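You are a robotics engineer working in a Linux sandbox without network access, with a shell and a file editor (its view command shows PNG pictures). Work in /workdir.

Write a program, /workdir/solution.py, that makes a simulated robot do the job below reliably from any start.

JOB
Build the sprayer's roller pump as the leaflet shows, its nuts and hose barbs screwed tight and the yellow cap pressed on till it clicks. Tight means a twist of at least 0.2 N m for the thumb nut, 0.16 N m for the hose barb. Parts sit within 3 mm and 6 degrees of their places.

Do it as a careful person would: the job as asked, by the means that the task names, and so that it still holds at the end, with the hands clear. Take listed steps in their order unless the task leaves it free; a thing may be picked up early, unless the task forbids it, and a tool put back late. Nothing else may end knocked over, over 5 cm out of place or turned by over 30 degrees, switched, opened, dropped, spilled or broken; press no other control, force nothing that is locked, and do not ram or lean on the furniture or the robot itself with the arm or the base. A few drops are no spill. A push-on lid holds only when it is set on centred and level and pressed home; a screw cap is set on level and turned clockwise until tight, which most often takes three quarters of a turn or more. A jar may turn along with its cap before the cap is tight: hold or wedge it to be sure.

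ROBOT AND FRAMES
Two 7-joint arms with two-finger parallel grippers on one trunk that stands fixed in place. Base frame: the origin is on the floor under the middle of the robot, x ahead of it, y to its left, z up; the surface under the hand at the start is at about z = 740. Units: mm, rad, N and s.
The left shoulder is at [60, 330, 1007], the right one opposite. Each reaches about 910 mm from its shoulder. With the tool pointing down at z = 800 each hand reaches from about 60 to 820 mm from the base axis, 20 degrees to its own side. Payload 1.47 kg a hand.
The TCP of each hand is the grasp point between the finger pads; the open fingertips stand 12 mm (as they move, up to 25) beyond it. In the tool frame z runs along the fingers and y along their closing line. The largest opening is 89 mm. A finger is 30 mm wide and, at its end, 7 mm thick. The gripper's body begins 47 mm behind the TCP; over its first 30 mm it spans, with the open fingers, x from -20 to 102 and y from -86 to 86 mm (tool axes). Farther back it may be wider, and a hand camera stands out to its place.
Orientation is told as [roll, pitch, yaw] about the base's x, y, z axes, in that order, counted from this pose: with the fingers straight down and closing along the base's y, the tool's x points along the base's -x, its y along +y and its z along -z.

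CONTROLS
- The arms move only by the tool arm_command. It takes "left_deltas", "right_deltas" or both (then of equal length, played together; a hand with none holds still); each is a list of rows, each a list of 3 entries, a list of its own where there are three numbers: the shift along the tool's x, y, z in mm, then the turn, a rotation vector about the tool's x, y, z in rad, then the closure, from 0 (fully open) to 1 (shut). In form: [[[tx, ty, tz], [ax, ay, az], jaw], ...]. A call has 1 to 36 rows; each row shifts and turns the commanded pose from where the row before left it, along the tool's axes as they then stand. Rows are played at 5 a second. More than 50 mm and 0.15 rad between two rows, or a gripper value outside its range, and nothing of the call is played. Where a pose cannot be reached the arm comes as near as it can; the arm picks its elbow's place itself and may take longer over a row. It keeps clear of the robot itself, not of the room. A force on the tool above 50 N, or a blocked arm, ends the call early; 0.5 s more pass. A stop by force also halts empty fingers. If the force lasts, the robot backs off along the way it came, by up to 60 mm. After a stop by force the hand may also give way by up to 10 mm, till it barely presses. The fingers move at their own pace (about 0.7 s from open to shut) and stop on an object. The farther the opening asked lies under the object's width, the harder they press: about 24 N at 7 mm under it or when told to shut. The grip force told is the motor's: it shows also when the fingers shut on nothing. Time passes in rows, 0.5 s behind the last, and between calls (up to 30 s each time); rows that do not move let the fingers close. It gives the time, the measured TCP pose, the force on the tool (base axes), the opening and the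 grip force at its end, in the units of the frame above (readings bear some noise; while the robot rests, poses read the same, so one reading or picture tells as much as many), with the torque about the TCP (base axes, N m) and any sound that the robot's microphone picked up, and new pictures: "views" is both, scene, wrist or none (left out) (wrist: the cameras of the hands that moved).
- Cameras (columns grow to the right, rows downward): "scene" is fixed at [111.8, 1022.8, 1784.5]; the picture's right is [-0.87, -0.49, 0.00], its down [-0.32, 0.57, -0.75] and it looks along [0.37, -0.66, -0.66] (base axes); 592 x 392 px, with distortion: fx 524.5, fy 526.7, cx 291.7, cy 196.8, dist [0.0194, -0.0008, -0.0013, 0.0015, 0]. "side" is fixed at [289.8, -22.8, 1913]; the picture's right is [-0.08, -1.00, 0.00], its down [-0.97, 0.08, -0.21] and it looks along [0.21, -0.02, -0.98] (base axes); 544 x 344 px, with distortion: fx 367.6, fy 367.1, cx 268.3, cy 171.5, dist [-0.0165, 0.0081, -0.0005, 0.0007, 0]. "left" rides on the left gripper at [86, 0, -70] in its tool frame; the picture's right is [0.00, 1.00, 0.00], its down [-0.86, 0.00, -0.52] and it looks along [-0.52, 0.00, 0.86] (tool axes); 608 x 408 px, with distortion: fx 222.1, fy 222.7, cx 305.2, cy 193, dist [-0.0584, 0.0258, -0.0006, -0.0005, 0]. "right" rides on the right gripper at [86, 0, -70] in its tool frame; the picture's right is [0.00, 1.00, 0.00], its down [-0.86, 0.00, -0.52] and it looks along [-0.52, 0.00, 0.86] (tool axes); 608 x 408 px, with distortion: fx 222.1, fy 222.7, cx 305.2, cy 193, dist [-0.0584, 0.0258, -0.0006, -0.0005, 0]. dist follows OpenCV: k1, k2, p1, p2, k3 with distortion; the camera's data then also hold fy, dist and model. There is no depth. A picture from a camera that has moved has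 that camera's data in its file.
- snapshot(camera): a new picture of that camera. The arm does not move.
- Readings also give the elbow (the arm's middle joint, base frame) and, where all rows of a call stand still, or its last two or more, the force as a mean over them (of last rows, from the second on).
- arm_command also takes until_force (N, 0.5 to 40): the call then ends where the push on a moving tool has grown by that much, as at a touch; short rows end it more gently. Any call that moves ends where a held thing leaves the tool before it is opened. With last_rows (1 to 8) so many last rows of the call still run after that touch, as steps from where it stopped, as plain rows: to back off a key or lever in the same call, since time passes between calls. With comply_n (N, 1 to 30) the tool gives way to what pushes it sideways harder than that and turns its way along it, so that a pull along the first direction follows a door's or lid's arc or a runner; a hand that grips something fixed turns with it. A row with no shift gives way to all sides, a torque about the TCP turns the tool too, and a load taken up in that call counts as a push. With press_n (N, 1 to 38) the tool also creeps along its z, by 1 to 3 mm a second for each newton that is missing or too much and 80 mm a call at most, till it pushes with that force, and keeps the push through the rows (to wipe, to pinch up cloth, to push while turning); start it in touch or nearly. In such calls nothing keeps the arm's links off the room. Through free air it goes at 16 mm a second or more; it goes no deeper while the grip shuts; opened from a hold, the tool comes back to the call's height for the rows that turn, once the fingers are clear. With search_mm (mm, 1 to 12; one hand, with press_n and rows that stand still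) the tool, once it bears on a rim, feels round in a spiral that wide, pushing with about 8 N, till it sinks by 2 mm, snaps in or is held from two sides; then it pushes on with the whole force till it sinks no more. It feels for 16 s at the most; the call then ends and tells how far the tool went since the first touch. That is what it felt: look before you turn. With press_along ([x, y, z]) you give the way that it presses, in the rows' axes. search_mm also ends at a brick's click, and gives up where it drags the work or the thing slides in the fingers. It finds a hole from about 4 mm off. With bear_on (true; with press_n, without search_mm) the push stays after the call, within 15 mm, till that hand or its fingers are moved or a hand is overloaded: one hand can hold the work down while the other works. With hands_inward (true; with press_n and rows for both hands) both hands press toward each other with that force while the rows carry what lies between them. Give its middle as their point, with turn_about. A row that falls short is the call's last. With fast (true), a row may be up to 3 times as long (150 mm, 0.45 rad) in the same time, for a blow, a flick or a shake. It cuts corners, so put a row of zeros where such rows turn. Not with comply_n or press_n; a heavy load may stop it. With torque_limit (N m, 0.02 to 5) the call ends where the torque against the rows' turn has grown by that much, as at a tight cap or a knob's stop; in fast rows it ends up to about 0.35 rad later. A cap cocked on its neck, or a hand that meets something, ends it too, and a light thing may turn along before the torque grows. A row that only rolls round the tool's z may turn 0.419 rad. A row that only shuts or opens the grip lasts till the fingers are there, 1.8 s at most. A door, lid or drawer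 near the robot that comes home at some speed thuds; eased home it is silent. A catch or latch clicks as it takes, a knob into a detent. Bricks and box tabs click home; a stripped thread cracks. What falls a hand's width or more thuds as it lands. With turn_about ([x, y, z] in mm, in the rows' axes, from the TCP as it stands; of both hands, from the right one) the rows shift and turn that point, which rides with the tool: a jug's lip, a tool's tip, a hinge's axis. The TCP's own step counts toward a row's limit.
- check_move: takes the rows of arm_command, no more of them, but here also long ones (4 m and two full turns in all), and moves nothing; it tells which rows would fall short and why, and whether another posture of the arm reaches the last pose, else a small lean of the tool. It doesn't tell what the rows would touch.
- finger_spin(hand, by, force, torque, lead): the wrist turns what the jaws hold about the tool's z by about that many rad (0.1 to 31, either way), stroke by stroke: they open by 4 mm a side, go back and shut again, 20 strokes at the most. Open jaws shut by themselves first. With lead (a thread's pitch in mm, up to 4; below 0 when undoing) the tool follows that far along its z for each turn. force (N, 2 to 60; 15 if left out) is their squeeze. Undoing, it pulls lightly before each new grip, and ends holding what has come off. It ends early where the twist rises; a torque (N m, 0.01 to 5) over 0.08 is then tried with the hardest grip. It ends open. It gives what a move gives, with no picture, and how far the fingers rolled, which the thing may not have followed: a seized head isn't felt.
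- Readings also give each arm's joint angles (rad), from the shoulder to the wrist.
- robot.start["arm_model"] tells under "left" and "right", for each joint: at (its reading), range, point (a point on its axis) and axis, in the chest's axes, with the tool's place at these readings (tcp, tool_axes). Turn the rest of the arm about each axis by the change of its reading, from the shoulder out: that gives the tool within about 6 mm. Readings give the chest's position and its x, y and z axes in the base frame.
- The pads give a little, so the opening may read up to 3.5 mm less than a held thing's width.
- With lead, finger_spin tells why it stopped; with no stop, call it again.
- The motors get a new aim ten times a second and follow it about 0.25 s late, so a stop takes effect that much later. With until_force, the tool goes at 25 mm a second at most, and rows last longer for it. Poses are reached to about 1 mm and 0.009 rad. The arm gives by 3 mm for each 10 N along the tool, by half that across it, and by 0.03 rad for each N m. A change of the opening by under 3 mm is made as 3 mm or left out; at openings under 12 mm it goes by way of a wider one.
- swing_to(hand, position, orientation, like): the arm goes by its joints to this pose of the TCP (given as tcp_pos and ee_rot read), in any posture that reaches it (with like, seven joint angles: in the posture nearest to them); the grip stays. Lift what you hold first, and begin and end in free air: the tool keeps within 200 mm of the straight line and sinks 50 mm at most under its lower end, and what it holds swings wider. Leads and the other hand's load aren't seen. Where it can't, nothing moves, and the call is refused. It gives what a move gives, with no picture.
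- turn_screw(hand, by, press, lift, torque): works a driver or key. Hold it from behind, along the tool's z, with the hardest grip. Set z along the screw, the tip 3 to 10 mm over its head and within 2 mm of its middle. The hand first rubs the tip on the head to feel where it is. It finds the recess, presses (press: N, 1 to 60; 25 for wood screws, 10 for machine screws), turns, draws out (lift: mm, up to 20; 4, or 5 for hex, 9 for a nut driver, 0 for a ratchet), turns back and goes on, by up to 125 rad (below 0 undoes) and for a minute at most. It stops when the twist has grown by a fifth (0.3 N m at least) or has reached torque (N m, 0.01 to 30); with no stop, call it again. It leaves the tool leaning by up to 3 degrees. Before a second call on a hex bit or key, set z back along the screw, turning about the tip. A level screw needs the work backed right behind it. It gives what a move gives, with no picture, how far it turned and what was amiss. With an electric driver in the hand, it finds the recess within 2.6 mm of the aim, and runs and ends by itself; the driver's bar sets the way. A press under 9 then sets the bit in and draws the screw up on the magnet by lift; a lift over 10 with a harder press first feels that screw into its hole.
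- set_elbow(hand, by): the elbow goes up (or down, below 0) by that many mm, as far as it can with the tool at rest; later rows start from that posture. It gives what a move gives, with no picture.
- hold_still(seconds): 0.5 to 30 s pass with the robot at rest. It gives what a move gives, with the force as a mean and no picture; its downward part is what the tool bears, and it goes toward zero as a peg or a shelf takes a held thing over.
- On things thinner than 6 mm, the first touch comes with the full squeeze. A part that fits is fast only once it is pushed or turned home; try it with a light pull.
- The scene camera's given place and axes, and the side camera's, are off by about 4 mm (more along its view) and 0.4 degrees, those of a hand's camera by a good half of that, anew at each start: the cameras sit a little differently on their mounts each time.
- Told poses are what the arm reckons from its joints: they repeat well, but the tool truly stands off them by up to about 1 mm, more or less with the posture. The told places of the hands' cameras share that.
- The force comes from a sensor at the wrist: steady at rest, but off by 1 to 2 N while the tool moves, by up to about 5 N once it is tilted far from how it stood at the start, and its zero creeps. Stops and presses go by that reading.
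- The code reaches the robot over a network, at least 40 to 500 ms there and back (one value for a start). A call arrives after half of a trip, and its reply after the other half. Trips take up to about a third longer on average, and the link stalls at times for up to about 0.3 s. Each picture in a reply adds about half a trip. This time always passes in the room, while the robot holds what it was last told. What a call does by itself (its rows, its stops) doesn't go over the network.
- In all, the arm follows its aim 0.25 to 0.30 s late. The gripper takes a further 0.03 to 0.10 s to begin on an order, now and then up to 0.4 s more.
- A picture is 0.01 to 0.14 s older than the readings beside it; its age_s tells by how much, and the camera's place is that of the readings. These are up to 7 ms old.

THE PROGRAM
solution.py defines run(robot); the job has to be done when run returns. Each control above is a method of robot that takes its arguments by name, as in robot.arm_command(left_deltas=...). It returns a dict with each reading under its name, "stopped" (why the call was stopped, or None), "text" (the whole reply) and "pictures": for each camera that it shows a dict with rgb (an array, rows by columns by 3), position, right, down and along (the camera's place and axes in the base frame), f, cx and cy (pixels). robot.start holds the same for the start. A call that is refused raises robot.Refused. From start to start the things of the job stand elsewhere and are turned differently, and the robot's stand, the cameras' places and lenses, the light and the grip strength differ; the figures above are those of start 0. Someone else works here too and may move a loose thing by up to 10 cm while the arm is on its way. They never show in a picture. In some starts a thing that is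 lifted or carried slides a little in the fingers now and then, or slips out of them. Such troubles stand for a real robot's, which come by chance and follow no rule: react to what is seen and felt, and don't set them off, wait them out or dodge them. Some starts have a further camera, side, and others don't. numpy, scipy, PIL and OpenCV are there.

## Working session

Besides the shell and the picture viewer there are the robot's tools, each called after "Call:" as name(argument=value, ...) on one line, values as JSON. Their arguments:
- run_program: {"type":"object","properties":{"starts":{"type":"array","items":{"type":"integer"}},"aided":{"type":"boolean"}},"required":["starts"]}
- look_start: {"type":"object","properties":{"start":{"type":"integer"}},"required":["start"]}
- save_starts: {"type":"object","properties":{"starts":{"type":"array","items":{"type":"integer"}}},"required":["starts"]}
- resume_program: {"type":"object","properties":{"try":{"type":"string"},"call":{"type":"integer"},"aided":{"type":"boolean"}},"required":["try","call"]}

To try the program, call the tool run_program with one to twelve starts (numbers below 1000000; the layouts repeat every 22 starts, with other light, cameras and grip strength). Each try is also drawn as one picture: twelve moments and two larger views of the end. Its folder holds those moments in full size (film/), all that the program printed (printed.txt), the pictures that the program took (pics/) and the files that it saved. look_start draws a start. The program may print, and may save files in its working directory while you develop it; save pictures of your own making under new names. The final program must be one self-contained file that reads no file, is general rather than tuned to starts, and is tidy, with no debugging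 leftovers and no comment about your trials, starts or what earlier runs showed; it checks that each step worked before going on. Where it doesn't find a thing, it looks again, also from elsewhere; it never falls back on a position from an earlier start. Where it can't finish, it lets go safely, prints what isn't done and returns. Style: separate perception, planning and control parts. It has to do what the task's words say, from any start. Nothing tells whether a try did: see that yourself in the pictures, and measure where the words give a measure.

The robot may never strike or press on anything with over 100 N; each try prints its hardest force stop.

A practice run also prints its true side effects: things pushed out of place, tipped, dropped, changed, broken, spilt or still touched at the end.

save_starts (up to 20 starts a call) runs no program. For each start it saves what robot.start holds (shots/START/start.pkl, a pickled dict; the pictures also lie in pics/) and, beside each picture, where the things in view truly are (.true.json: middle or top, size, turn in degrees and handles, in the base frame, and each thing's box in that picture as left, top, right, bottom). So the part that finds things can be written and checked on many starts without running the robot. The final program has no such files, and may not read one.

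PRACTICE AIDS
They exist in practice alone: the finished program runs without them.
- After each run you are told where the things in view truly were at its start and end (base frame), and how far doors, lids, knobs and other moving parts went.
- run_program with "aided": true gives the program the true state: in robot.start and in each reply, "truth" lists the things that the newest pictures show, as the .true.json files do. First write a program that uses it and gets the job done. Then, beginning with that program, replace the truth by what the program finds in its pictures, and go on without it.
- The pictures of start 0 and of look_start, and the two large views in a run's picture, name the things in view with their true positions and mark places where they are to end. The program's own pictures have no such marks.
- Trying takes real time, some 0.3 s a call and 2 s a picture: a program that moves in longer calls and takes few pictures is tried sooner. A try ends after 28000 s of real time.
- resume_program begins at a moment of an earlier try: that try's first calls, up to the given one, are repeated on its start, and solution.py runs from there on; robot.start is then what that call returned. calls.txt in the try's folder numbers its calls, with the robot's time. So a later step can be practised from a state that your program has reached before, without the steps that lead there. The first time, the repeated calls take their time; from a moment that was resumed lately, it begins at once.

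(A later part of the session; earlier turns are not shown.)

```bash
cd /workdir && cat src/30_plan*
```

```text
# ======================================================================================================================
# Planning
# ======================================================================================================================

FACINGS = np.arange(24) * np.pi / 12
HALF_FINGER = 15.3


@dataclass(frozen=True)
class Grip:
    """The stretch of a part that the fingers take: its width, its ends, and how far along it the tips go."""
    width: float
    low: float
    high: float
    depth: float
    on_shoulder: bool = False


GRIPS = {ROTOR: Grip(15, 61.6, 111, 31, True), ROLLER: Grip(19, 0, 44, 14), PLATE: Grip(47.2, 8, 24, 14, True),
         NUT: Grip(25.4, 11, 23, 11), SEAL: Grip(34.6, 0, 8, 6.5), BEARING: Grip(35, 0, 11, 8),
         BARB: Grip(18.8, 24.6, 52, 24, True), CAP: Grip(24.4, 0, 21.5, 13.5)}


@dataclass(frozen=True)
class Thread:
    """How far a part advances in one turn, and the twist (N m) that makes it tight."""
    lead: float
    tight: float


THREADS = {NUT: Thread(1.25, 0.2), BARB: Thread(2.0, 0.16)}


@dataclass(frozen=True)
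class Seat:
    """A part's place in the pump, with heights over the pump's base.

    The part's base is at height when seated, at entry when it begins to go in, and at release when the fingers have
    brought it in as far as a push can. rim is the height of what surrounds a part that sinks in.
    """
    kind: Kind
    index: int
    height: float
    entry: float
    release: float
    rim: float = 0.0

    @property
    def top(self):
        """Where fingertips come to rest on the seated part or its rim."""
        return max(self.height + self.kind.height, self.rim)

    def pose(self, world):
        pump = world.pump.pose
        if self.kind is ROLLER:
            rotor = world.rotor.pose
            slot = heading(azimuth(rotor[:3, 0]) + 2 * np.pi * self.index / SLOTS)
            widest = BORE_RADIUS - GRIPS[ROLLER].width / 2 + slot @ pump[:3, :2] @ BORE_CENTRE
            place = rotor[:3, 3] + slot * min((SLOT_RADIUS - 0.5 + widest) / 2, SLOT_RADIUS + 0.4)
        else:
            place = apply(pump, {NUT: STUDS, BARB: PORTS}.get(self.kind, np.zeros((1, 3)))[self.index])
        return frame([*place[:2], pump[2, 3] + self.height], turn(Z * azimuth(pump[:3, 0])))


SHAFT_TOP = FLOOR - STUB + ROTOR.height
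POCKET, POCKET_RIM = FACE + POCKET_FLOOR, FACE + BOSS_TOP

# The leaflet's steps, in its order.
SEATS = [Seat(kind, index, *heights) for kind, *heights in (
    (ROTOR, FLOOR - STUB, FACE - STUB, FLOOR - STUB),
    (ROLLER, FLOOR, FACE, FLOOR + GRIPS[ROLLER].depth + 2.5, FACE),
    (PLATE, FACE, SHAFT_TOP, FACE),
    (NUT, FACE + PLATE_THICKNESS, STUD_TOP, STUD_TOP - 7),
    (SEAL, POCKET, SHAFT_TOP, POCKET_RIM, POCKET_RIM),
    (BEARING, POCKET + SEAL.height, SHAFT_TOP, POCKET_RIM - 2, POCKET_RIM),
    (BARB, PORT_TOP - THREAD_LENGTH, PORT_TOP, PORT_TOP - 5.5),
    (CAP, SHAFT_TOP - 16, SHAFT_TOP, SHAFT_TOP - 15)) for index in range(kind.count)]


@dataclass
class Grasp:
    """A way to take a part: the tool's pose, the part's width once held, its span as it lies, the opening for it."""
    tool: np.ndarray
    width: float
    span: float
    opening: float = 0.0
    cost: float = 0.0

    @property
    def neat(self):
        return self.span == self.width


@dataclass
class Plan:
    """One hand takes a part and lets go of it with the tool at release: in a seat, or else on the table."""
    hand: str
    thing: Thing
    grasp: Grasp
    release: np.ndarray
    cost: float
    seat: Seat = None

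    @property
    def goal(self):
        """The part's pose when it is let go."""
        return self.release @ inverse(self.grasp.tool) @ self.thing.pose


def tool_pose(position, facing, lean=0.0):
    """The tool pointing down with its camera toward facing; a lean above 0 raises the camera."""
    return frame(position, turn(Z * (facing + np.pi)) @ turn(Y * lean) @ TOOL_DOWN)


def upright(tool, position):
    """The tool at a position, turned the shortest way to point straight down."""
    return frame(position, turn_onto(tool[:3, 2], -Z) @ tool[:3, :3])


def nearest_to(points, thing, within):
    near = points[norm(points - thing.middle) < thing.kind.shape.reach + within]
    return float(thing.distance(near).min()) if len(near) else within


def room(tool, opening, obstacles, load=None, balls=None, enough=25.0):
    """How much nearer the gripper, its load and the arm could safely come to the table or an obstacle."""
    fingers, rest = (apply(tool, points) for points in gripper_skin(round(opening)))
    groups = [(fingers, 1.0), (rest, 5.0)]
    groups += [] if load is None else [(apply(tool, load), 1.0)]
    groups += [] if balls is None else [(balls, 60.0)]
    least = min([enough, rest[:, 2].min() - TABLE - 6] + ([] if balls is None else [balls[:, 2].min() - TABLE - 70]))
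    for obstacle in obstacles:
        if norm(obstacle.middle - tool[:3, 3]) < obstacle.kind.shape.reach + 420:
            least = min(least, *(nearest_to(points, obstacle, enough + gap) - gap for points, gap in groups))
    return least


def room_from_above(tool, opening, obstacles, balls):
    """The room that there is on the way straight down to a pose."""
    least = room(tool, opening, obstacles, balls=balls)
    for rise in (15, 35):
        if least > 0:
            least = min(least, room(shifted(tool, rise * Z), opening, obstacles))
    return least


def crowding(least_room):
    return 6 / (least_room + 1.5)


def side_grasp(thing, facing, lean, aside=0.0):
    """The fingers close across the part's axis, which lies so far aside from their middle."""
    grip, tool = GRIPS[thing.kind], tool_pose((0, 0, 0), facing, lean)
    along, across = tool[:3, 2] @ thing.axis, norm(np.cross(tool[:3, 2], thing.axis))
    place = grip.high - grip.depth if along < 0 else grip.low + grip.depth
    if grip.on_shoulder:
        back = HALF_FINGER * across if along < 0 else HALF_FINGER * (1 + along) / max(across, 0.1)
        place = max(grip.high - grip.depth, grip.low + 1 + back)
    lying = abs(thing.axis[2]) < 0.5
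    if lying and along < 0:
        place = max(place, 1 + HALF_FINGER * across - 5 * along)
    tip = apply(thing.pose, place * Z) + 5 * lying * tool[:3, 2]
    short = max(0.0, thing.corners[:, 2].min() + 1.5 + HALF_FINGER * abs(np.sin(lean)) - tip[2])
    if lean and not lying:
        slide = np.clip(short / np.sin(lean), -10.0, 10.0)
        tip, short = tip + slide * tool[:3, 0], short - slide * np.sin(lean)
    tool[:3, 3] = tip + short * Z - fingertip(grip.width) * tool[:3, 2] + aside * tool[:3, 0]
    return Grasp(tool, grip.width, grip.width, cost=2 * abs(lean) + abs(aside) / 9) if place < grip.high + 4 else None


def neat_grasps(thing):
    """Grasps that hold a part in a known way."""
    tilt, toward = tilt_of(thing.pose), azimuth(thing.axis)
    if np.sin(tilt) < 0.07:
        leans = np.radians((0, 12, 24, 33, 42) if tilt < 1 else (-34, -30, 0, 24, 42, 57))
        found = [side_grasp(thing, facing, lean) for facing in FACINGS for lean in leans]
    elif tilt < 0.7:
        found = [side_grasp(thing, toward + flip, sign * tilt + more)
                 for flip, sign in ((np.pi, 1), (0, -1)) for more in (0, 0.3, 0.6)]
    else:
        found = [side_grasp(thing, toward + flip, lean)
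                 for flip in (0, np.pi) for lean in np.radians((-34, -30, -25, 0, 15, 30, 42))]
    return [grasp for grasp in found if grasp]


def rough_grasp(thing, tool, spot):
    """The fingers close round a spot on a lying part's axis, and the part swivels into line between them."""
    slant = abs(tool[:3, 1] @ thing.axis)
    width = GRIPS[thing.kind].width if slant < 0.7 else thing.kind.height
    tool = frame(apply(thing.pose, spot * Z) + (4 - fingertip(width)) * tool[:3, 2], tool[:3, :3])
    skin = apply(inverse(tool) @ thing.pose, thing.kind.skin)
    between = skin[abs(skin[:, 0]) < HALF_FINGER + 2.5, 1]
    if 0.7 < slant < 0.95 or len(between) < 0.15 * len(skin):
        return None
    tool = tool @ frame(Y * (between.min() + between.max()) / 2)
    span = np.ptp(between)
    low = min(apply(tool, gripper_skin(round(gap))[0])[:, 2].min() for gap in (width, span + 7))
    sunk = max(0.0, thing.corners[:, 2].min() + 1.2 - low)
    off_centre = abs(apply(inverse(tool), thing.middle)[0])
    cost = 2 + 2 * tilt_of(tool @ frame(rotation=TOOL_DOWN)) + 3 * min(slant, 1 - slant) + off_centre / 15
    return Grasp(shifted(tool, sunk * Z), width, span, cost=cost) if sunk < 3 else None


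def awkward_grasps(thing):
    """More grasps, for a part that lies in a narrow place or far off. They only serve to move it."""
    if abs(thing.axis[2]) > 0.5:
        found = [side_grasp(thing, facing, lean, aside) for facing in np.append(FACINGS, FACINGS + np.pi / 24)
                 for lean, aside in [(0, -9), (0, 9), (0.3, -9), (0.3, 9), (0.5, 0), (0.75, 0), (0.88, 0), (1, 0)]
                 if np.sin(tilt_of(thing.pose)) < 0.07]
    else:
        tools = [tool_pose((0, 0, 0), azimuth(thing.axis) + facing, lean) @ frame(rotation=turn(X * roll))
                 for facing in FACINGS for lean in (-0.3, 0, 0.3, 0.55, 0.8, 1) for roll in (-0.33, 0, 0.33)]
        found = [rough_grasp(thing, tool, spot) for tool in tools for spot in np.linspace(-4, thing.kind.height + 4, 5)]
    return [grasp for grasp in found if grasp]


def set_down(thing, grasp, righted):
    """The pose in which a part is let go, over the origin; None if the tool would lean too far for it.

    A righted part is turned about the fingers' closing line: from lying to standing, or from upside down to lying.
    """
    pointing, change = grasp.tool[:3, 2], np.eye(3)
    if righted and (not grasp.neat or abs(grasp.tool[:3, 1] @ thing.axis) > 0.5):
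        return None
    if righted and thing.axis[2] < -0.7:
        change = turn_onto(thing.axis, -unit(pointing * [1, 1, 0] + 1e-6 * X))
    elif righted:
        change = turn_onto(thing.axis, -Z if thing.kind.two_ended and pointing @ thing.axis > 0 else Z)
    pose = frame(rotation=change) @ shifted(thing.pose, -thing.middle)
    pose[2, 3] += TABLE - apply(pose, thing.kind.shape.corners)[:, 2].min()
    tool = pose @ inverse(thing.pose) @ grasp.tool
    fingers, rest = (apply(tool, points)[:, 2].min() - TABLE for points in gripper_skin(round(grasp.width)))
    drop = max(0.0, 1 - fingers, 5 - rest)
    fine = tool[2, 2] < -0.4 and tool[2, 0] > -0.58 and drop < (3 if abs(pose[2, 2]) > 0.99 else 11)
    return shifted(pose, drop * Z) if fine else None


class Planner:
    """Chooses hands, grasps, places and ways."""

    def __init__(self, world, arms):
        self.world, self.arms = world, arms
        self.shunned = []

    def shun(self, plan):
        """Makes other plans preferred to one that has failed."""
        self.shunned += [(plan.hand, plan.grasp.tool), (plan.hand, plan.release)]

    def reachable(self, hand, tools, rise):
        """For tool poses: the postures, which of them serve with room above, and what they cost."""
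        tools = np.array(tools)
        angles, fine = self.arms[hand].solve(np.concatenate([tools, frame(rise * Z) @ tools]))
        angles, fine = angles[:len(tools)], fine.reshape(2, -1).all(axis=0)
        strain = 2 * np.maximum(0, 1 - angles[:, 3]) + 2 * np.maximum(0, 0.3 - angles[:, 5])
        for tried in (tool for other, tool in self.shunned if other == hand):
            strain += 1.5 * ((norm(tools[:, :3, 3] - tried[:3, 3]) < 25) & (tools[:, :3, 0] @ tried[:3, 0] > 0.9))
        return angles, fine, strain + 0.15 * abs(angles[:, 6]) + 0.2 * abs(angles[:, 4])

    def free_grasps(self, hand, thing, grasps):
        """Those of the grasps that the hand can make, the best first."""
        if not grasps:
            return
        angles, fine, strain = self.reachable(hand, [grasp.tool for grasp in grasps], 40)
        costs = strain + [grasp.cost for grasp in grasps]
        obstacles, waiting = self.world.besides(thing), []
        for k in sorted(np.flatnonzero(fine), key=lambda k: costs[k]):
            while waiting and waiting[0].cost < costs[k] + crowding(25):
                yield waiting.pop(0)
            grasp, balls = grasps[k], self.arms[hand].balls(angles[k])[0]
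            for gap, extra in ((7, 0), (3.5, 0.8)):
                opening = min(grasp.span + 2 * gap, 88)
                least = room_from_above(grasp.tool, opening, obstacles, balls)
                if least > 0:
                    waiting.append(replace(grasp, opening=opening, cost=costs[k] + extra + crowding(least)))
                if least > 4:
                    break
            waiting.sort(key=lambda free: free.cost)
        yield from waiting

    def best_release(self, hand, thing, grasp, goals, costs, gap, rise):
        """The best of the tool poses that bring the part to one of the goals: cost and index, or None."""
        tools = np.array(goals) @ inverse(thing.pose) @ grasp.tool
        angles, fine, strain = self.reachable(hand, tools, rise)
        costs = strain + costs + 0.1 * abs(angles[:, 6] - self.arms[hand].solve(grasp.tool)[0][0, 6])
        obstacles, best = self.world.besides(thing), None
        for k in sorted(np.flatnonzero(fine), key=lambda k: costs[k])[:60]:
            if best and best[0] < costs[k] + crowding(8):
                break
            balls = self.arms[hand].balls(angles[k])[0]
            least = room_from_above(shifted(tools[k], 3 * Z), grasp.width + 2 * gap, obstacles, balls)
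            if least > 0 and (not best or costs[k] + crowding(least) < best[0]):
                best = costs[k] + crowding(least), k, tools[k]
        return best

    def seat_release(self, hand, thing, grasp, seat):
        period = thing.kind.period if thing.kind is not BARB else 0
        spins = np.arange(0, 2 * np.pi - 0.01, period) if period else FACINGS
        above = shifted(seat.pose(self.world), (seat.release - seat.height) * Z)
        goals = [turned(above, Z * spin) for spin in spins]
        return self.best_release(hand, thing, grasp, goals, 0, 3.5, seat.entry - seat.release + 10)

    def serves(self, hand, seat):
        """Whether the hand could put a part into the seat."""
        thing = Thing(seat.kind, seat.pose(self.world))
        facing = azimuth(thing.middle - self.arms[hand].shoulder)
        return self.seat_release(hand, thing, side_grasp(thing, facing, 0), seat) is not None

    def into_seat(self, hand, thing, seats):
        """A plan that takes the part along its axis and puts it straight into one of the seats."""
        grasps = [grasp for grasp in neat_grasps(thing) if grasp.tool[:3, 2] @ thing.axis < -0.995]
        for grasp in itertools.islice(self.free_grasps(hand, thing, grasps), 5):
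            for seat in seats:
                best = self.seat_release(hand, thing, grasp, seat)
                if best:
                    return Plan(hand, thing, grasp, best[2], grasp.cost + best[0], seat)
        return None

    def free_spots(self, thing, hands):
        """Places on the table, clear of everything else, that one of the hands reaches with ease; the nearest first."""
        spots = np.array([(x, y, TABLE) for x in range(320, 720, 35) for y in range(-520, 700, 35)])
        spots = spots[self.world.bench.holds(spots, 70)]
        away = np.array([norm((spots - self.arms[hand].shoulder)[:, :2]) for hand in hands])
        spots = spots[((away > 360) & (away < 640)).any(axis=0)]
        gaps = np.min([other.distance(spots + 10 * Z) for other in self.world.besides(thing)], axis=0)
        gaps -= thing.kind.shape.reach
        costs = (norm(spots - thing.middle) + 0.5 * norm(spots - self.world.pump.middle)) / 300 + 30 / (gaps.clip(1) + 5)
        order = [k for k in np.argsort(costs) if gaps[k] > 20]
        return spots[order], costs[order]

    def table_releases(self, hand, thing, grasp, takers, righted):
        """Plans that set a grasped part down within the takers' reach; if it will not stand there, each turned anew."""
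        spots, costs = self.free_spots(thing, takers)
        near = np.flatnonzero(norm((spots - self.arms[hand].shoulder)[:, :2]) < 680)[:30:3]
        pose = set_down(thing, grasp, righted)
        if pose is None or not len(near):
            return
        goals = [frame(spots[k] * [1, 1, 0], turn(Z * yaw)) @ pose for k in near for yaw in FACINGS]
        extra = np.repeat(costs[near], len(FACINGS))
        for _ in range(1 if abs(pose[2, 2]) > 0.99 else 12):
            best = self.best_release(hand, thing, grasp, goals, extra, 6, 60)
            if not best:
                break
            yield Plan(hand, thing, grasp, best[2], grasp.cost + best[0] + 3)
            extra[best[1] % len(FACINGS)::len(FACINGS)] += 5

    def onto_table(self, hand, thing, grasps, takers, righted):
        """Plans that take a part with one of the grasps and set it down within the takers' reach."""
        grasps = [grasp for grasp in grasps if set_down(thing, grasp, righted) is not None]
        for grasp in itertools.islice(self.free_grasps(hand, thing, grasps), 6):
            yield from self.table_releases(hand, thing, grasp, takers, righted)

    def put_away(self, hand, thing, grasp):
        """A plan that sets a held part down anywhere, or None."""
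        plans = (self.table_releases(hand, thing, grasp, [hand], righted) for righted in (True, False))
        return next(itertools.chain.from_iterable(plans), None)

    def plan(self, things, seats, last_hand):
        """The next move that brings one of the parts nearer to one of the seats, or None."""
        hands = sorted(self.arms, key=lambda hand: hand != last_hand)
        served = {hand: list(itertools.islice((seat for seat in seats if self.serves(hand, seat)), 2))
                  for hand in hands}
        takers = [hand for hand in hands if served[hand]]
        for hand in hands:
            nearest = sorted(things, key=lambda thing: norm(thing.middle - self.arms[hand].shoulder))
            plans = (self.into_seat(hand, thing, served[hand]) for thing in nearest if served[hand])
            if plan := next((plan for plan in plans if plan), None):
                return plan
        for grasps_of, thing in itertools.product((neat_grasps, awkward_grasps), things if takers else []):
            if plan := self.bring_nearer(thing, grasps_of(thing), hands, takers):
                return plan
        for thing in things if takers else []:
            if plan := self.clear_around(thing, hands):
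                return plan
        return None

    def clear_around(self, thing, hands):
        """A plan that takes the nearest loose neighbour away from a part."""
        gaps = {other: other.distance(thing.middle) for other in self.world.loose if other is not thing}
        for other in sorted((other for other in gaps if gaps[other] < 90), key=gaps.get):
            if plan := self.bring_nearer(other, neat_grasps(other) + awkward_grasps(other), hands, hands):
                return plan
        return None

    def bring_nearer(self, thing, grasps, hands, takers):
        """A plan that stands the part within the takers' reach, or else leaves it where it can be righted."""
        for righted in (True, False):
            fetchers = takers if righted and thing.axis[2] > -0.7 else hands
            plans = [next((plan for plan in self.onto_table(hand, thing, grasps, fetchers, righted)
                           if self.leads_on(plan, takers)), None) for hand in hands]
            if any(plans):
                return min(filter(None, plans), key=lambda plan: plan.cost)
        return None

    def leads_on(self, plan, takers):
        """Whether the plan leaves the part standing, or where it can be righted."""
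        thing, pose = plan.thing, plan.thing.pose
        thing.rest_at(plan.goal)
        further = (plan for hand in self.arms
                   for plan in itertools.islice(self.onto_table(hand, thing, neat_grasps(thing), takers, True), 2))
        possible = thing.axis[2] > 0.99 or any(self.leads_on(plan, takers) for plan in further)
        thing.pose = pose
        return possible

    def roller_push(self, roller):
        """The hand and tool pose that set a long edge of the shut fingertips across the outer half of a roller's top."""
        outward = unit((roller.middle - self.world.rotor.middle) * [1, 1, 0])
        edge = apply(roller.pose, ROLLER.height * Z) + 4.5 * outward
        tools = [turned(tool_pose(edge - 7 * outward + fingertip(0) * Z, azimuth(outward) + side * np.pi / 2),
                        0.1 * np.cross(Z, outward), edge) for side in (-1, 1)]
        choices = []
        for hand in self.arms:
            _, fine, strain = self.reachable(hand, tools, 60)
            choices += [(cost, hand, tool) for cost, tool in zip(strain + 10 * ~fine, tools)]
        return min(choices, key=lambda choice: choice[0])[1:]

    def lookout(self, hand, thing, preferred=None):
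        """A tool pose from which the hand's camera has the clearest view of a thing; the preferred one if it serves."""
        arm, others = self.arms[hand], self.world.besides(thing)
        points = apply(thing.pose, thing.kind.spots[0][1])
        bearing = azimuth(thing.middle - arm.shoulder)
        choices = [] if preferred is None else [preferred]
        choices += [tool_pose(thing.middle + height * Z, bearing + facing)
                    for height in (110, 160) for facing in sorted(wrap(FACINGS[::2]), key=abs)]
        best = -np.inf, None
        for tool in map(arm.within_reach, choices):
            eye = apply(tool, CAMERA_IN_TOOL)
            hidden = np.any([other.hides(points, eye) for other in others], axis=0).mean()
            merit = 1 - hidden + min(0.0, room(tool, 50, [thing, *others]))
            if merit > 0.8:
                return tool
            best = max(best, (merit, tool), key=lambda pair: pair[0])
        return best[1]

    def way(self, hand, start, angles, goal, opening, load):
        """Poses to pass through, straight up from the start first and straight down to the goal last."""
        arm, obstacles = self.arms[hand], self.world.things
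        skin = np.vstack([gripper_skin(round(opening))[0]] + ([] if load is None else [load]))
        best = -np.inf, None
        for pull, floor in itertools.product((0, 130), TABLE + np.array([65, 90, 120, 155, 200])):
            ends = [arm.within_reach(shifted(pose, max(0, floor - apply(pose, skin)[:, 2].min()) * Z))
                    for pose in (start, goal)]
            postures = list(arm.solve(ends)[0])
            if ends[0][2, 3] < start[2, 3] + 1:
                ends[0], postures[0] = start, angles
            if pull:
                middle = arm.forward(np.mean(postures, axis=0)[None])[0][0]
                ends.insert(1, shifted(middle, pull * unit((arm.shoulder - middle[:3, 3]) * [1, 1, 0])))
                posture, fine = arm.solve(ends[1])
                if not fine[0]:
                    continue
                postures.insert(1, posture[0])
            path = np.vstack([np.linspace(a, b, 4 + int(12 * abs(b - a)[:4].max() + 3 * abs(b - a)[4:].max()))
                              for a, b in zip(postures, postures[1:])])
            tools = arm.forward(path)[0]
            rooms = [min(room(tool, opening, obstacles, load, balls), apply(tool, skin)[:, 2].min() - TABLE - 10)
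                     for tool, balls in zip(tools, arm.balls(path))]
            merit = min(rooms) - min(22, rooms[0] - 2, rooms[-1] - 2) if min(rooms) > 8 else min(rooms) - 22
            if merit >= 0:
                return ends
            best = max(best, (merit, ends), key=lambda pair: pair[0])
        return best[1]
```

```bash
cd /workdir && cat src/40_control* src/45_hands*
```

```text
# ======================================================================================================================
# Control
# ======================================================================================================================

SIDES = {'left': 1, 'right': -1}
WIDEST = 89.0
SQUEEZE = 8.0
CREEP = 3.2
GIVE = 0.6
WRIST_END = 2.75
STILL = (np.zeros(3), np.zeros(3))


class Setback(Exception):
    """A step did not work; the job may go on with another try."""


class Rig:
    """The robot, its two arms and its latest readings."""

    def __init__(self, robot):
        self.robot, self.reading, self.sounds = robot, robot.start, []
        chest = frame(robot.start['chest position'], np.transpose(robot.start['chest axes']))
        self.arms = {hand: Arm(self, hand, Kinematics(robot.start['arm_model'][hand], chest))
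                     for hand in SIDES}

    def call(self, control, **arguments):
        try:
            reply = getattr(self.robot, control)(**arguments)
        except self.robot.Refused as refusal:
            raise Setback(f'{control} was refused: {refusal}') from None
        self.reading = {**self.reading, **reply}
        self.sounds += [reply['heard']] if reply.get('heard') else []
        return reply


class Arm:
    """An arm with its gripper and camera. aim is the commanded pose, from which the next rows count."""

    def __init__(self, rig, hand, kinematics):
        self.rig, self.hand, self.kinematics = rig, hand, kinematics
        self.camera = Camera(rig.reading['pictures'][hand], self.tool)
        self.aim, self.opening = self.tool, WIDEST

    def read(self, name):
        return np.array(self.rig.reading[f'{self.hand}_{name}'])

    @property
    def tool(self):
        return frame(self.read('tcp_pos'), Rotation.from_euler('xyz', self.read('ee_rot')).as_matrix() @ TOOL_DOWN)

    @property
    def width(self):
        return float(self.read('width'))

    @property
    def tip_height(self):
        return self.tool[2, 3] - fingertip(self.width)

    def view(self, reply):
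        return View(reply['pictures'][self.hand], self.camera, self.tool, self.width)

    def look(self):
        return self.view(self.rig.call('snapshot', camera=self.hand))

    def play(self, steps, **options):
        """Plays shifts and turns that are given in base axes. Returns the reply."""
        rows, aim = [], self.aim
        for shift, spin in steps:
            rows.append([(shift @ aim[:3, :3]).tolist(), (spin @ aim[:3, :3]).tolist(), 1 - self.opening / WIDEST])
            aim = shifted(turned(aim, spin), shift)
        reply = self.rig.call('arm_command', **{f'{self.hand}_deltas': rows}, **options)
        if reply['stopped']:
            aim = self.tool
        elif 'press_n' in options:
            aim = self.tool @ frame(GIVE * options['press_n'] * Z)
        self.aim = aim
        return reply

    def correct_aim(self):
        """In free air the tool stands at its aim, but for a little scatter."""
        shift, spin = offset(self.aim, self.tool)
        share = 1.0 if norm(shift) > 1.4 or norm(spin) > 0.02 else 0.2
        self.aim = shifted(turned(self.aim, share * spin), share * shift)

    def head_for(self, goal, step, **options):
        """Moves the tool along a straight line. Returns the reply."""
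        shift, spin = offset(self.aim, goal)
        count = int(np.clip(np.ceil(max(norm(shift) / step, norm(spin) / 0.12)), 1, 35))
        return self.play([(shift / count, spin / count)] * count + [STILL], **options)

    def check_arrival(self, goal, reply):
        if reply['stopped'] or norm(goal[:3, 3] - self.tool[:3, 3]) > 8:
            raise Setback(f"the {self.hand} arm did not get there: {reply['stopped'] or 'it fell short'}")

    def move(self, goal, step=25.0):
        reply = self.head_for(goal, step)
        self.correct_aim()
        self.check_arrival(goal, reply)

    def rise(self, height, step=15.0):
        """Goes straight up by that much, or as far as the arm reaches."""
        goals = [shifted(self.tool, part * Z) for part in np.linspace(height, min(height, 10), 9)]
        fine = self.kinematics.solve(goals)[1]
        self.move(goals[int(fine.argmax()) if fine.any() else -1], step)

    def swing(self, goal, posture=None, halvings=2):
        """Goes to a pose by the joints; if the robot finds no way there, by way of the posture halfway."""
        posture = self.kinematics.solve(goal)[0][0] if posture is None else posture
        orientation = Rotation.from_matrix(goal[:3, :3] @ TOOL_DOWN).as_euler('xyz')
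        try:
            reply = self.rig.call('swing_to', hand=self.hand, position=goal[:3, 3].tolist(),
                                  orientation=orientation.tolist(), like=posture.tolist())
        except Setback:
            if not halvings:
                raise
            halfway = (self.read('joint angles') + posture) / 2
            self.swing(self.kinematics.forward(halfway[None])[0][0], halfway, halvings - 1)
            self.swing(goal, posture, halvings - 1)
            return
        if reply['stopped']:
            self.play([STILL] * 2)
        self.aim = self.tool if reply['stopped'] else goal
        self.check_arrival(goal, reply)

    def feel(self, goal, force=4.0, step=4.0):
        """Moves toward the goal until the tool touches something. Returns how far short of the goal it stopped."""
        way = unit(goal[:3, 3] - self.tool[:3, 3])
        self.head_for(goal, step, until_force=force)
        return float(way @ (goal[:3, 3] - self.tool[:3, 3]))

    def press(self, distance, force):
        """Creeps along the tool, giving way sideways, for as long as it takes to go that far and bear on."""
        return self.play([STILL] * min(36, int(max(distance, 0) / CREEP) + 5), press_n=force, comply_n=1.5)

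    def feel_round(self, force):
        """Seeks the hole on whose rim the held part bears."""
        return self.play([STILL] * 2, press_n=force, search_mm=4)

    def wiggle(self, force):
        """Turns a little to and fro while pressing on."""
        spins = [share * 0.015 * self.aim[:3, 2] for share in [1] * 4 + [-1] * 8 + [1] * 4]
        return self.play([(np.zeros(3), spin) for spin in spins], press_n=force, comply_n=1.5)

    def wring(self, drag, force):
        """Presses straight down, drags sideways, and twists to and fro there."""
        options = dict(press_n=force, press_along=(-Z @ self.aim[:3, :3]).tolist())
        twists = [(np.zeros(3), way * 0.08 * Z) for way in (1, 1, -1, -1, -1, -1, 1, 1)]
        self.play([STILL] * 6, **options)
        self.play([(drag / 3, np.zeros(3))] * 3 + twists * 4, **options)

    def open_to(self, opening):
        self.opening = float(np.clip(opening, 0, WIDEST))
        self.play([STILL])

    def grip(self, width):
        self.open_to(width - SQUEEZE)

    def holds(self, width):
        return -4.5 < self.width - width < 2

    def roll(self, angle, step=0.41, lead=0.0, **options):
        """Turns the tool about its z, clockwise if above 0, and follows a thread. Returns the reply."""
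        count = int(np.clip(np.ceil(abs(angle) / step), 1, 36))
        spin = self.aim[:3, 2] * angle / count
        return self.play([(spin * lead / (2 * np.pi), spin)] * count, **options)

    def wrist_room(self, way):
        """How far the wrist lets the tool turn clockwise (way 1) or anticlockwise (way -1)."""
        sense = np.sign(self.kinematics.axes[6] @ self.kinematics.tool[:3, 2])
        return WRIST_END - way * sense * self.read('joint angles')[6]

    @property
    def twist(self):
        """The torque with which the tool turns something clockwise."""
        return float(-self.read('wrist_torque') @ self.tool[:3, 2])


@dataclass
class Hold:
    """A part in the fingers: its pose in the tool frame, and its width between them."""
    thing: Thing
    in_tool: np.ndarray
    width: float

    def follow(self, tool):
        self.thing.pose = tool @ self.in_tool
        return self.thing

    def tool_for(self, pose):
        return pose @ inverse(self.in_tool)

    def seen(self, view, others, across, along, pitch):
        """The part as the view shows it, given how far it may have slid and tipped; and the share of edges borne out."""
        thing, axes = Thing(self.thing.kind, view.tool @ self.in_tool), block_diag(*[view.tool[:3, :3]] * 2)
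        spread = axes @ np.diag([across, 0.3, along, 0.005, pitch, 0.03]) ** 2 @ axes.T
        return thing, fit([thing], spread, [view], others)


class Hands:
    """Moves the arms about the bench, one at work and the other parked, and takes and leaves parts."""

    def __init__(self, rig, world, planner):
        self.rig, self.world, self.planner = rig, world, planner
        self.arm, self.hold = rig.arms['left'], None

    def park(self):
        side = SIDES[self.arm.hand]
        self.travel(tool_pose([330, side * 480, 1020], np.pi + side * (np.pi / 2 + 0.5)))

    def use(self, hand):
        if self.arm.hand != hand:
            self.park()
            self.arm = self.rig.arms[hand]
        return self.arm

    def travel(self, goal):
        """Takes the tool to a pose, or as near as it reaches, over everything in between."""
        arm = self.arm
        goal = arm.kinematics.within_reach(goal)
        load = apply(self.hold.in_tool, self.hold.thing.kind.shape.corners) if self.hold else None
        first, *poses = self.planner.way(arm.hand, arm.tool, arm.read('joint angles'), goal, arm.width, load)
        if norm(first[:3, 3] - arm.tool[:3, 3]) > 1:
            arm.move(first)
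        for pose in poses:
            arm.swing(pose)
        if norm(goal[:3, 3] - arm.tool[:3, 3]) > 2:
            arm.move(goal)
        self.check_grip()

    def check_grip(self):
        if self.hold and not self.arm.holds(self.hold.width):
            raise Setback(f'the {self.hold.thing.kind.name} has left the fingers')

    def check_hold(self, view):
        """Corrects the held part's place in the fingers from a view. It may have slid down a little, but no more."""
        hold = self.hold
        self.check_grip()
        thing, edges = hold.seen(view, self.world.things, 3.0, 5.0, 0.1)
        middle = apply(hold.in_tool, thing.kind.shape.middle)
        shift, sight = apply(inverse(view.tool), thing.middle) - middle, middle - CAMERA_IN_TOOL
        slide = shift[2] - shift[0] * sight[2] / sight[0]
        pitch = offset(hold.in_tool, inverse(view.tool) @ thing.pose)[1][1]
        if edges < 0.35 or abs(pitch) > 0.2 or abs(slide) > max(4.0, GRIPS[thing.kind].depth / 2):
            raise Setback(f'the {thing.kind.name} has shifted in the fingers')
        if slide > 2:
            hold.in_tool = shifted(hold.in_tool, slide * Z)
        hold.in_tool = inverse(view.tool) @ hold.seen(view, self.world.things, 1.0, 0.2, 0.005)[0].pose

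    def pick(self, plan):
        """Takes a part up. Returns False, without touching it, if it turns out to rest otherwise than planned for."""
        arm, thing, grasp = self.use(plan.hand), plan.thing, plan.grasp
        from_middle, hover = grasp.tool[:3, 3] - thing.middle, shifted(grasp.tool, 60 * Z)
        self.travel(self.planner.lookout(arm.hand, thing, hover))
        arm.open_to(grasp.opening)
        facing = thing.axis
        if not self.world.confirm(thing, [arm.look()]):
            self.world.loose.remove(thing)
            raise Setback(f'the {thing.kind.name} is not where it was')
        if abs(facing[2] - thing.axis[2]) > 0.2 or facing @ thing.axis < 0:
            return False
        swivel = turn_onto(facing, thing.axis) if abs(facing[2]) < 0.95 else np.eye(3)
        goal = frame(thing.middle + swivel @ from_middle, swivel @ grasp.tool[:3, :3])
        if norm(offset(arm.tool, hover)[1]) > 0.1 or arm.tool[2, 3] > hover[2, 3] + 10:
            self.travel(shifted(goal, 60 * Z))
        tips = apply(goal, gripper_skin(round(grasp.opening))[0])[:, 2].min()
        arm.move(shifted(goal, (thing.corners[:, 2].max() + 8 - tips) * Z))
        if arm.feel(goal, step=5) > 2:
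            self.world.loose.remove(thing)
            raise Setback(f'the fingers touched something by the {thing.kind.name}')
        arm.grip(grasp.width)
        self.world.loose.remove(thing)
        if not grasp.width - 4.5 < arm.width < grasp.span + 2:
            arm.open_to(grasp.opening)
            raise Setback(f'the fingers missed the {thing.kind.name}')
        closing = arm.tool[:3, 1]
        centred = shifted(thing.pose, closing * (closing @ (arm.tool[:3, 3] - thing.middle)))
        self.hold = Hold(thing, inverse(arm.tool) @ centred, grasp.width if grasp.neat else arm.width + 1)
        arm.rise(30, 10)
        self.check_grip()
        return True

    def set_down(self, release):
        """Sets the held part on the table, with the tool at release or where the part touches before."""
        arm, hold = self.arm, self.hold
        self.travel(shifted(release, 55 * Z))
        short = arm.feel(shifted(release, -3 * Z), 3, 2.5)
        self.check_grip()
        if short > 18:
            raise Setback(f'something is in the way of the {hold.thing.kind.name}')
        self.let_go(6)
        hold.thing.rest_at(release @ hold.in_tool)
        self.world.loose.append(hold.thing)
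        arm.rise(50)

    def let_go(self, gap):
        self.arm.open_to(self.hold.width + 2 * gap)
        self.hold = None

    def withdraw(self):
        """After a setback: goes up out of whatever the tool is in, and sets down what it still holds."""
        arm = self.arm
        if self.hold and not arm.holds(self.hold.width):
            self.let_go(3.5)
        if arm.tip_height < TABLE + SHAFT_TOP:
            arm.rise(55, 8)
        if self.hold:
            width = self.hold.width
            plan = self.planner.put_away(arm.hand, self.hold.follow(arm.tool), Grasp(arm.tool, width, width))
            if not plan:
                raise Setback(f'there is no room to set the {self.hold.thing.kind.name} down')
            self.planner.shun(plan)
            self.set_down(plan.release)

    def stand_clear(self):
        """Sets down what is still held right where it is, and parks."""
        arm = self.arm
        if self.hold:
            arm.feel(shifted(arm.tool, (TABLE - arm.tip_height) * Z))
            self.let_go(6)
            arm.rise(60)
        self.park()
```

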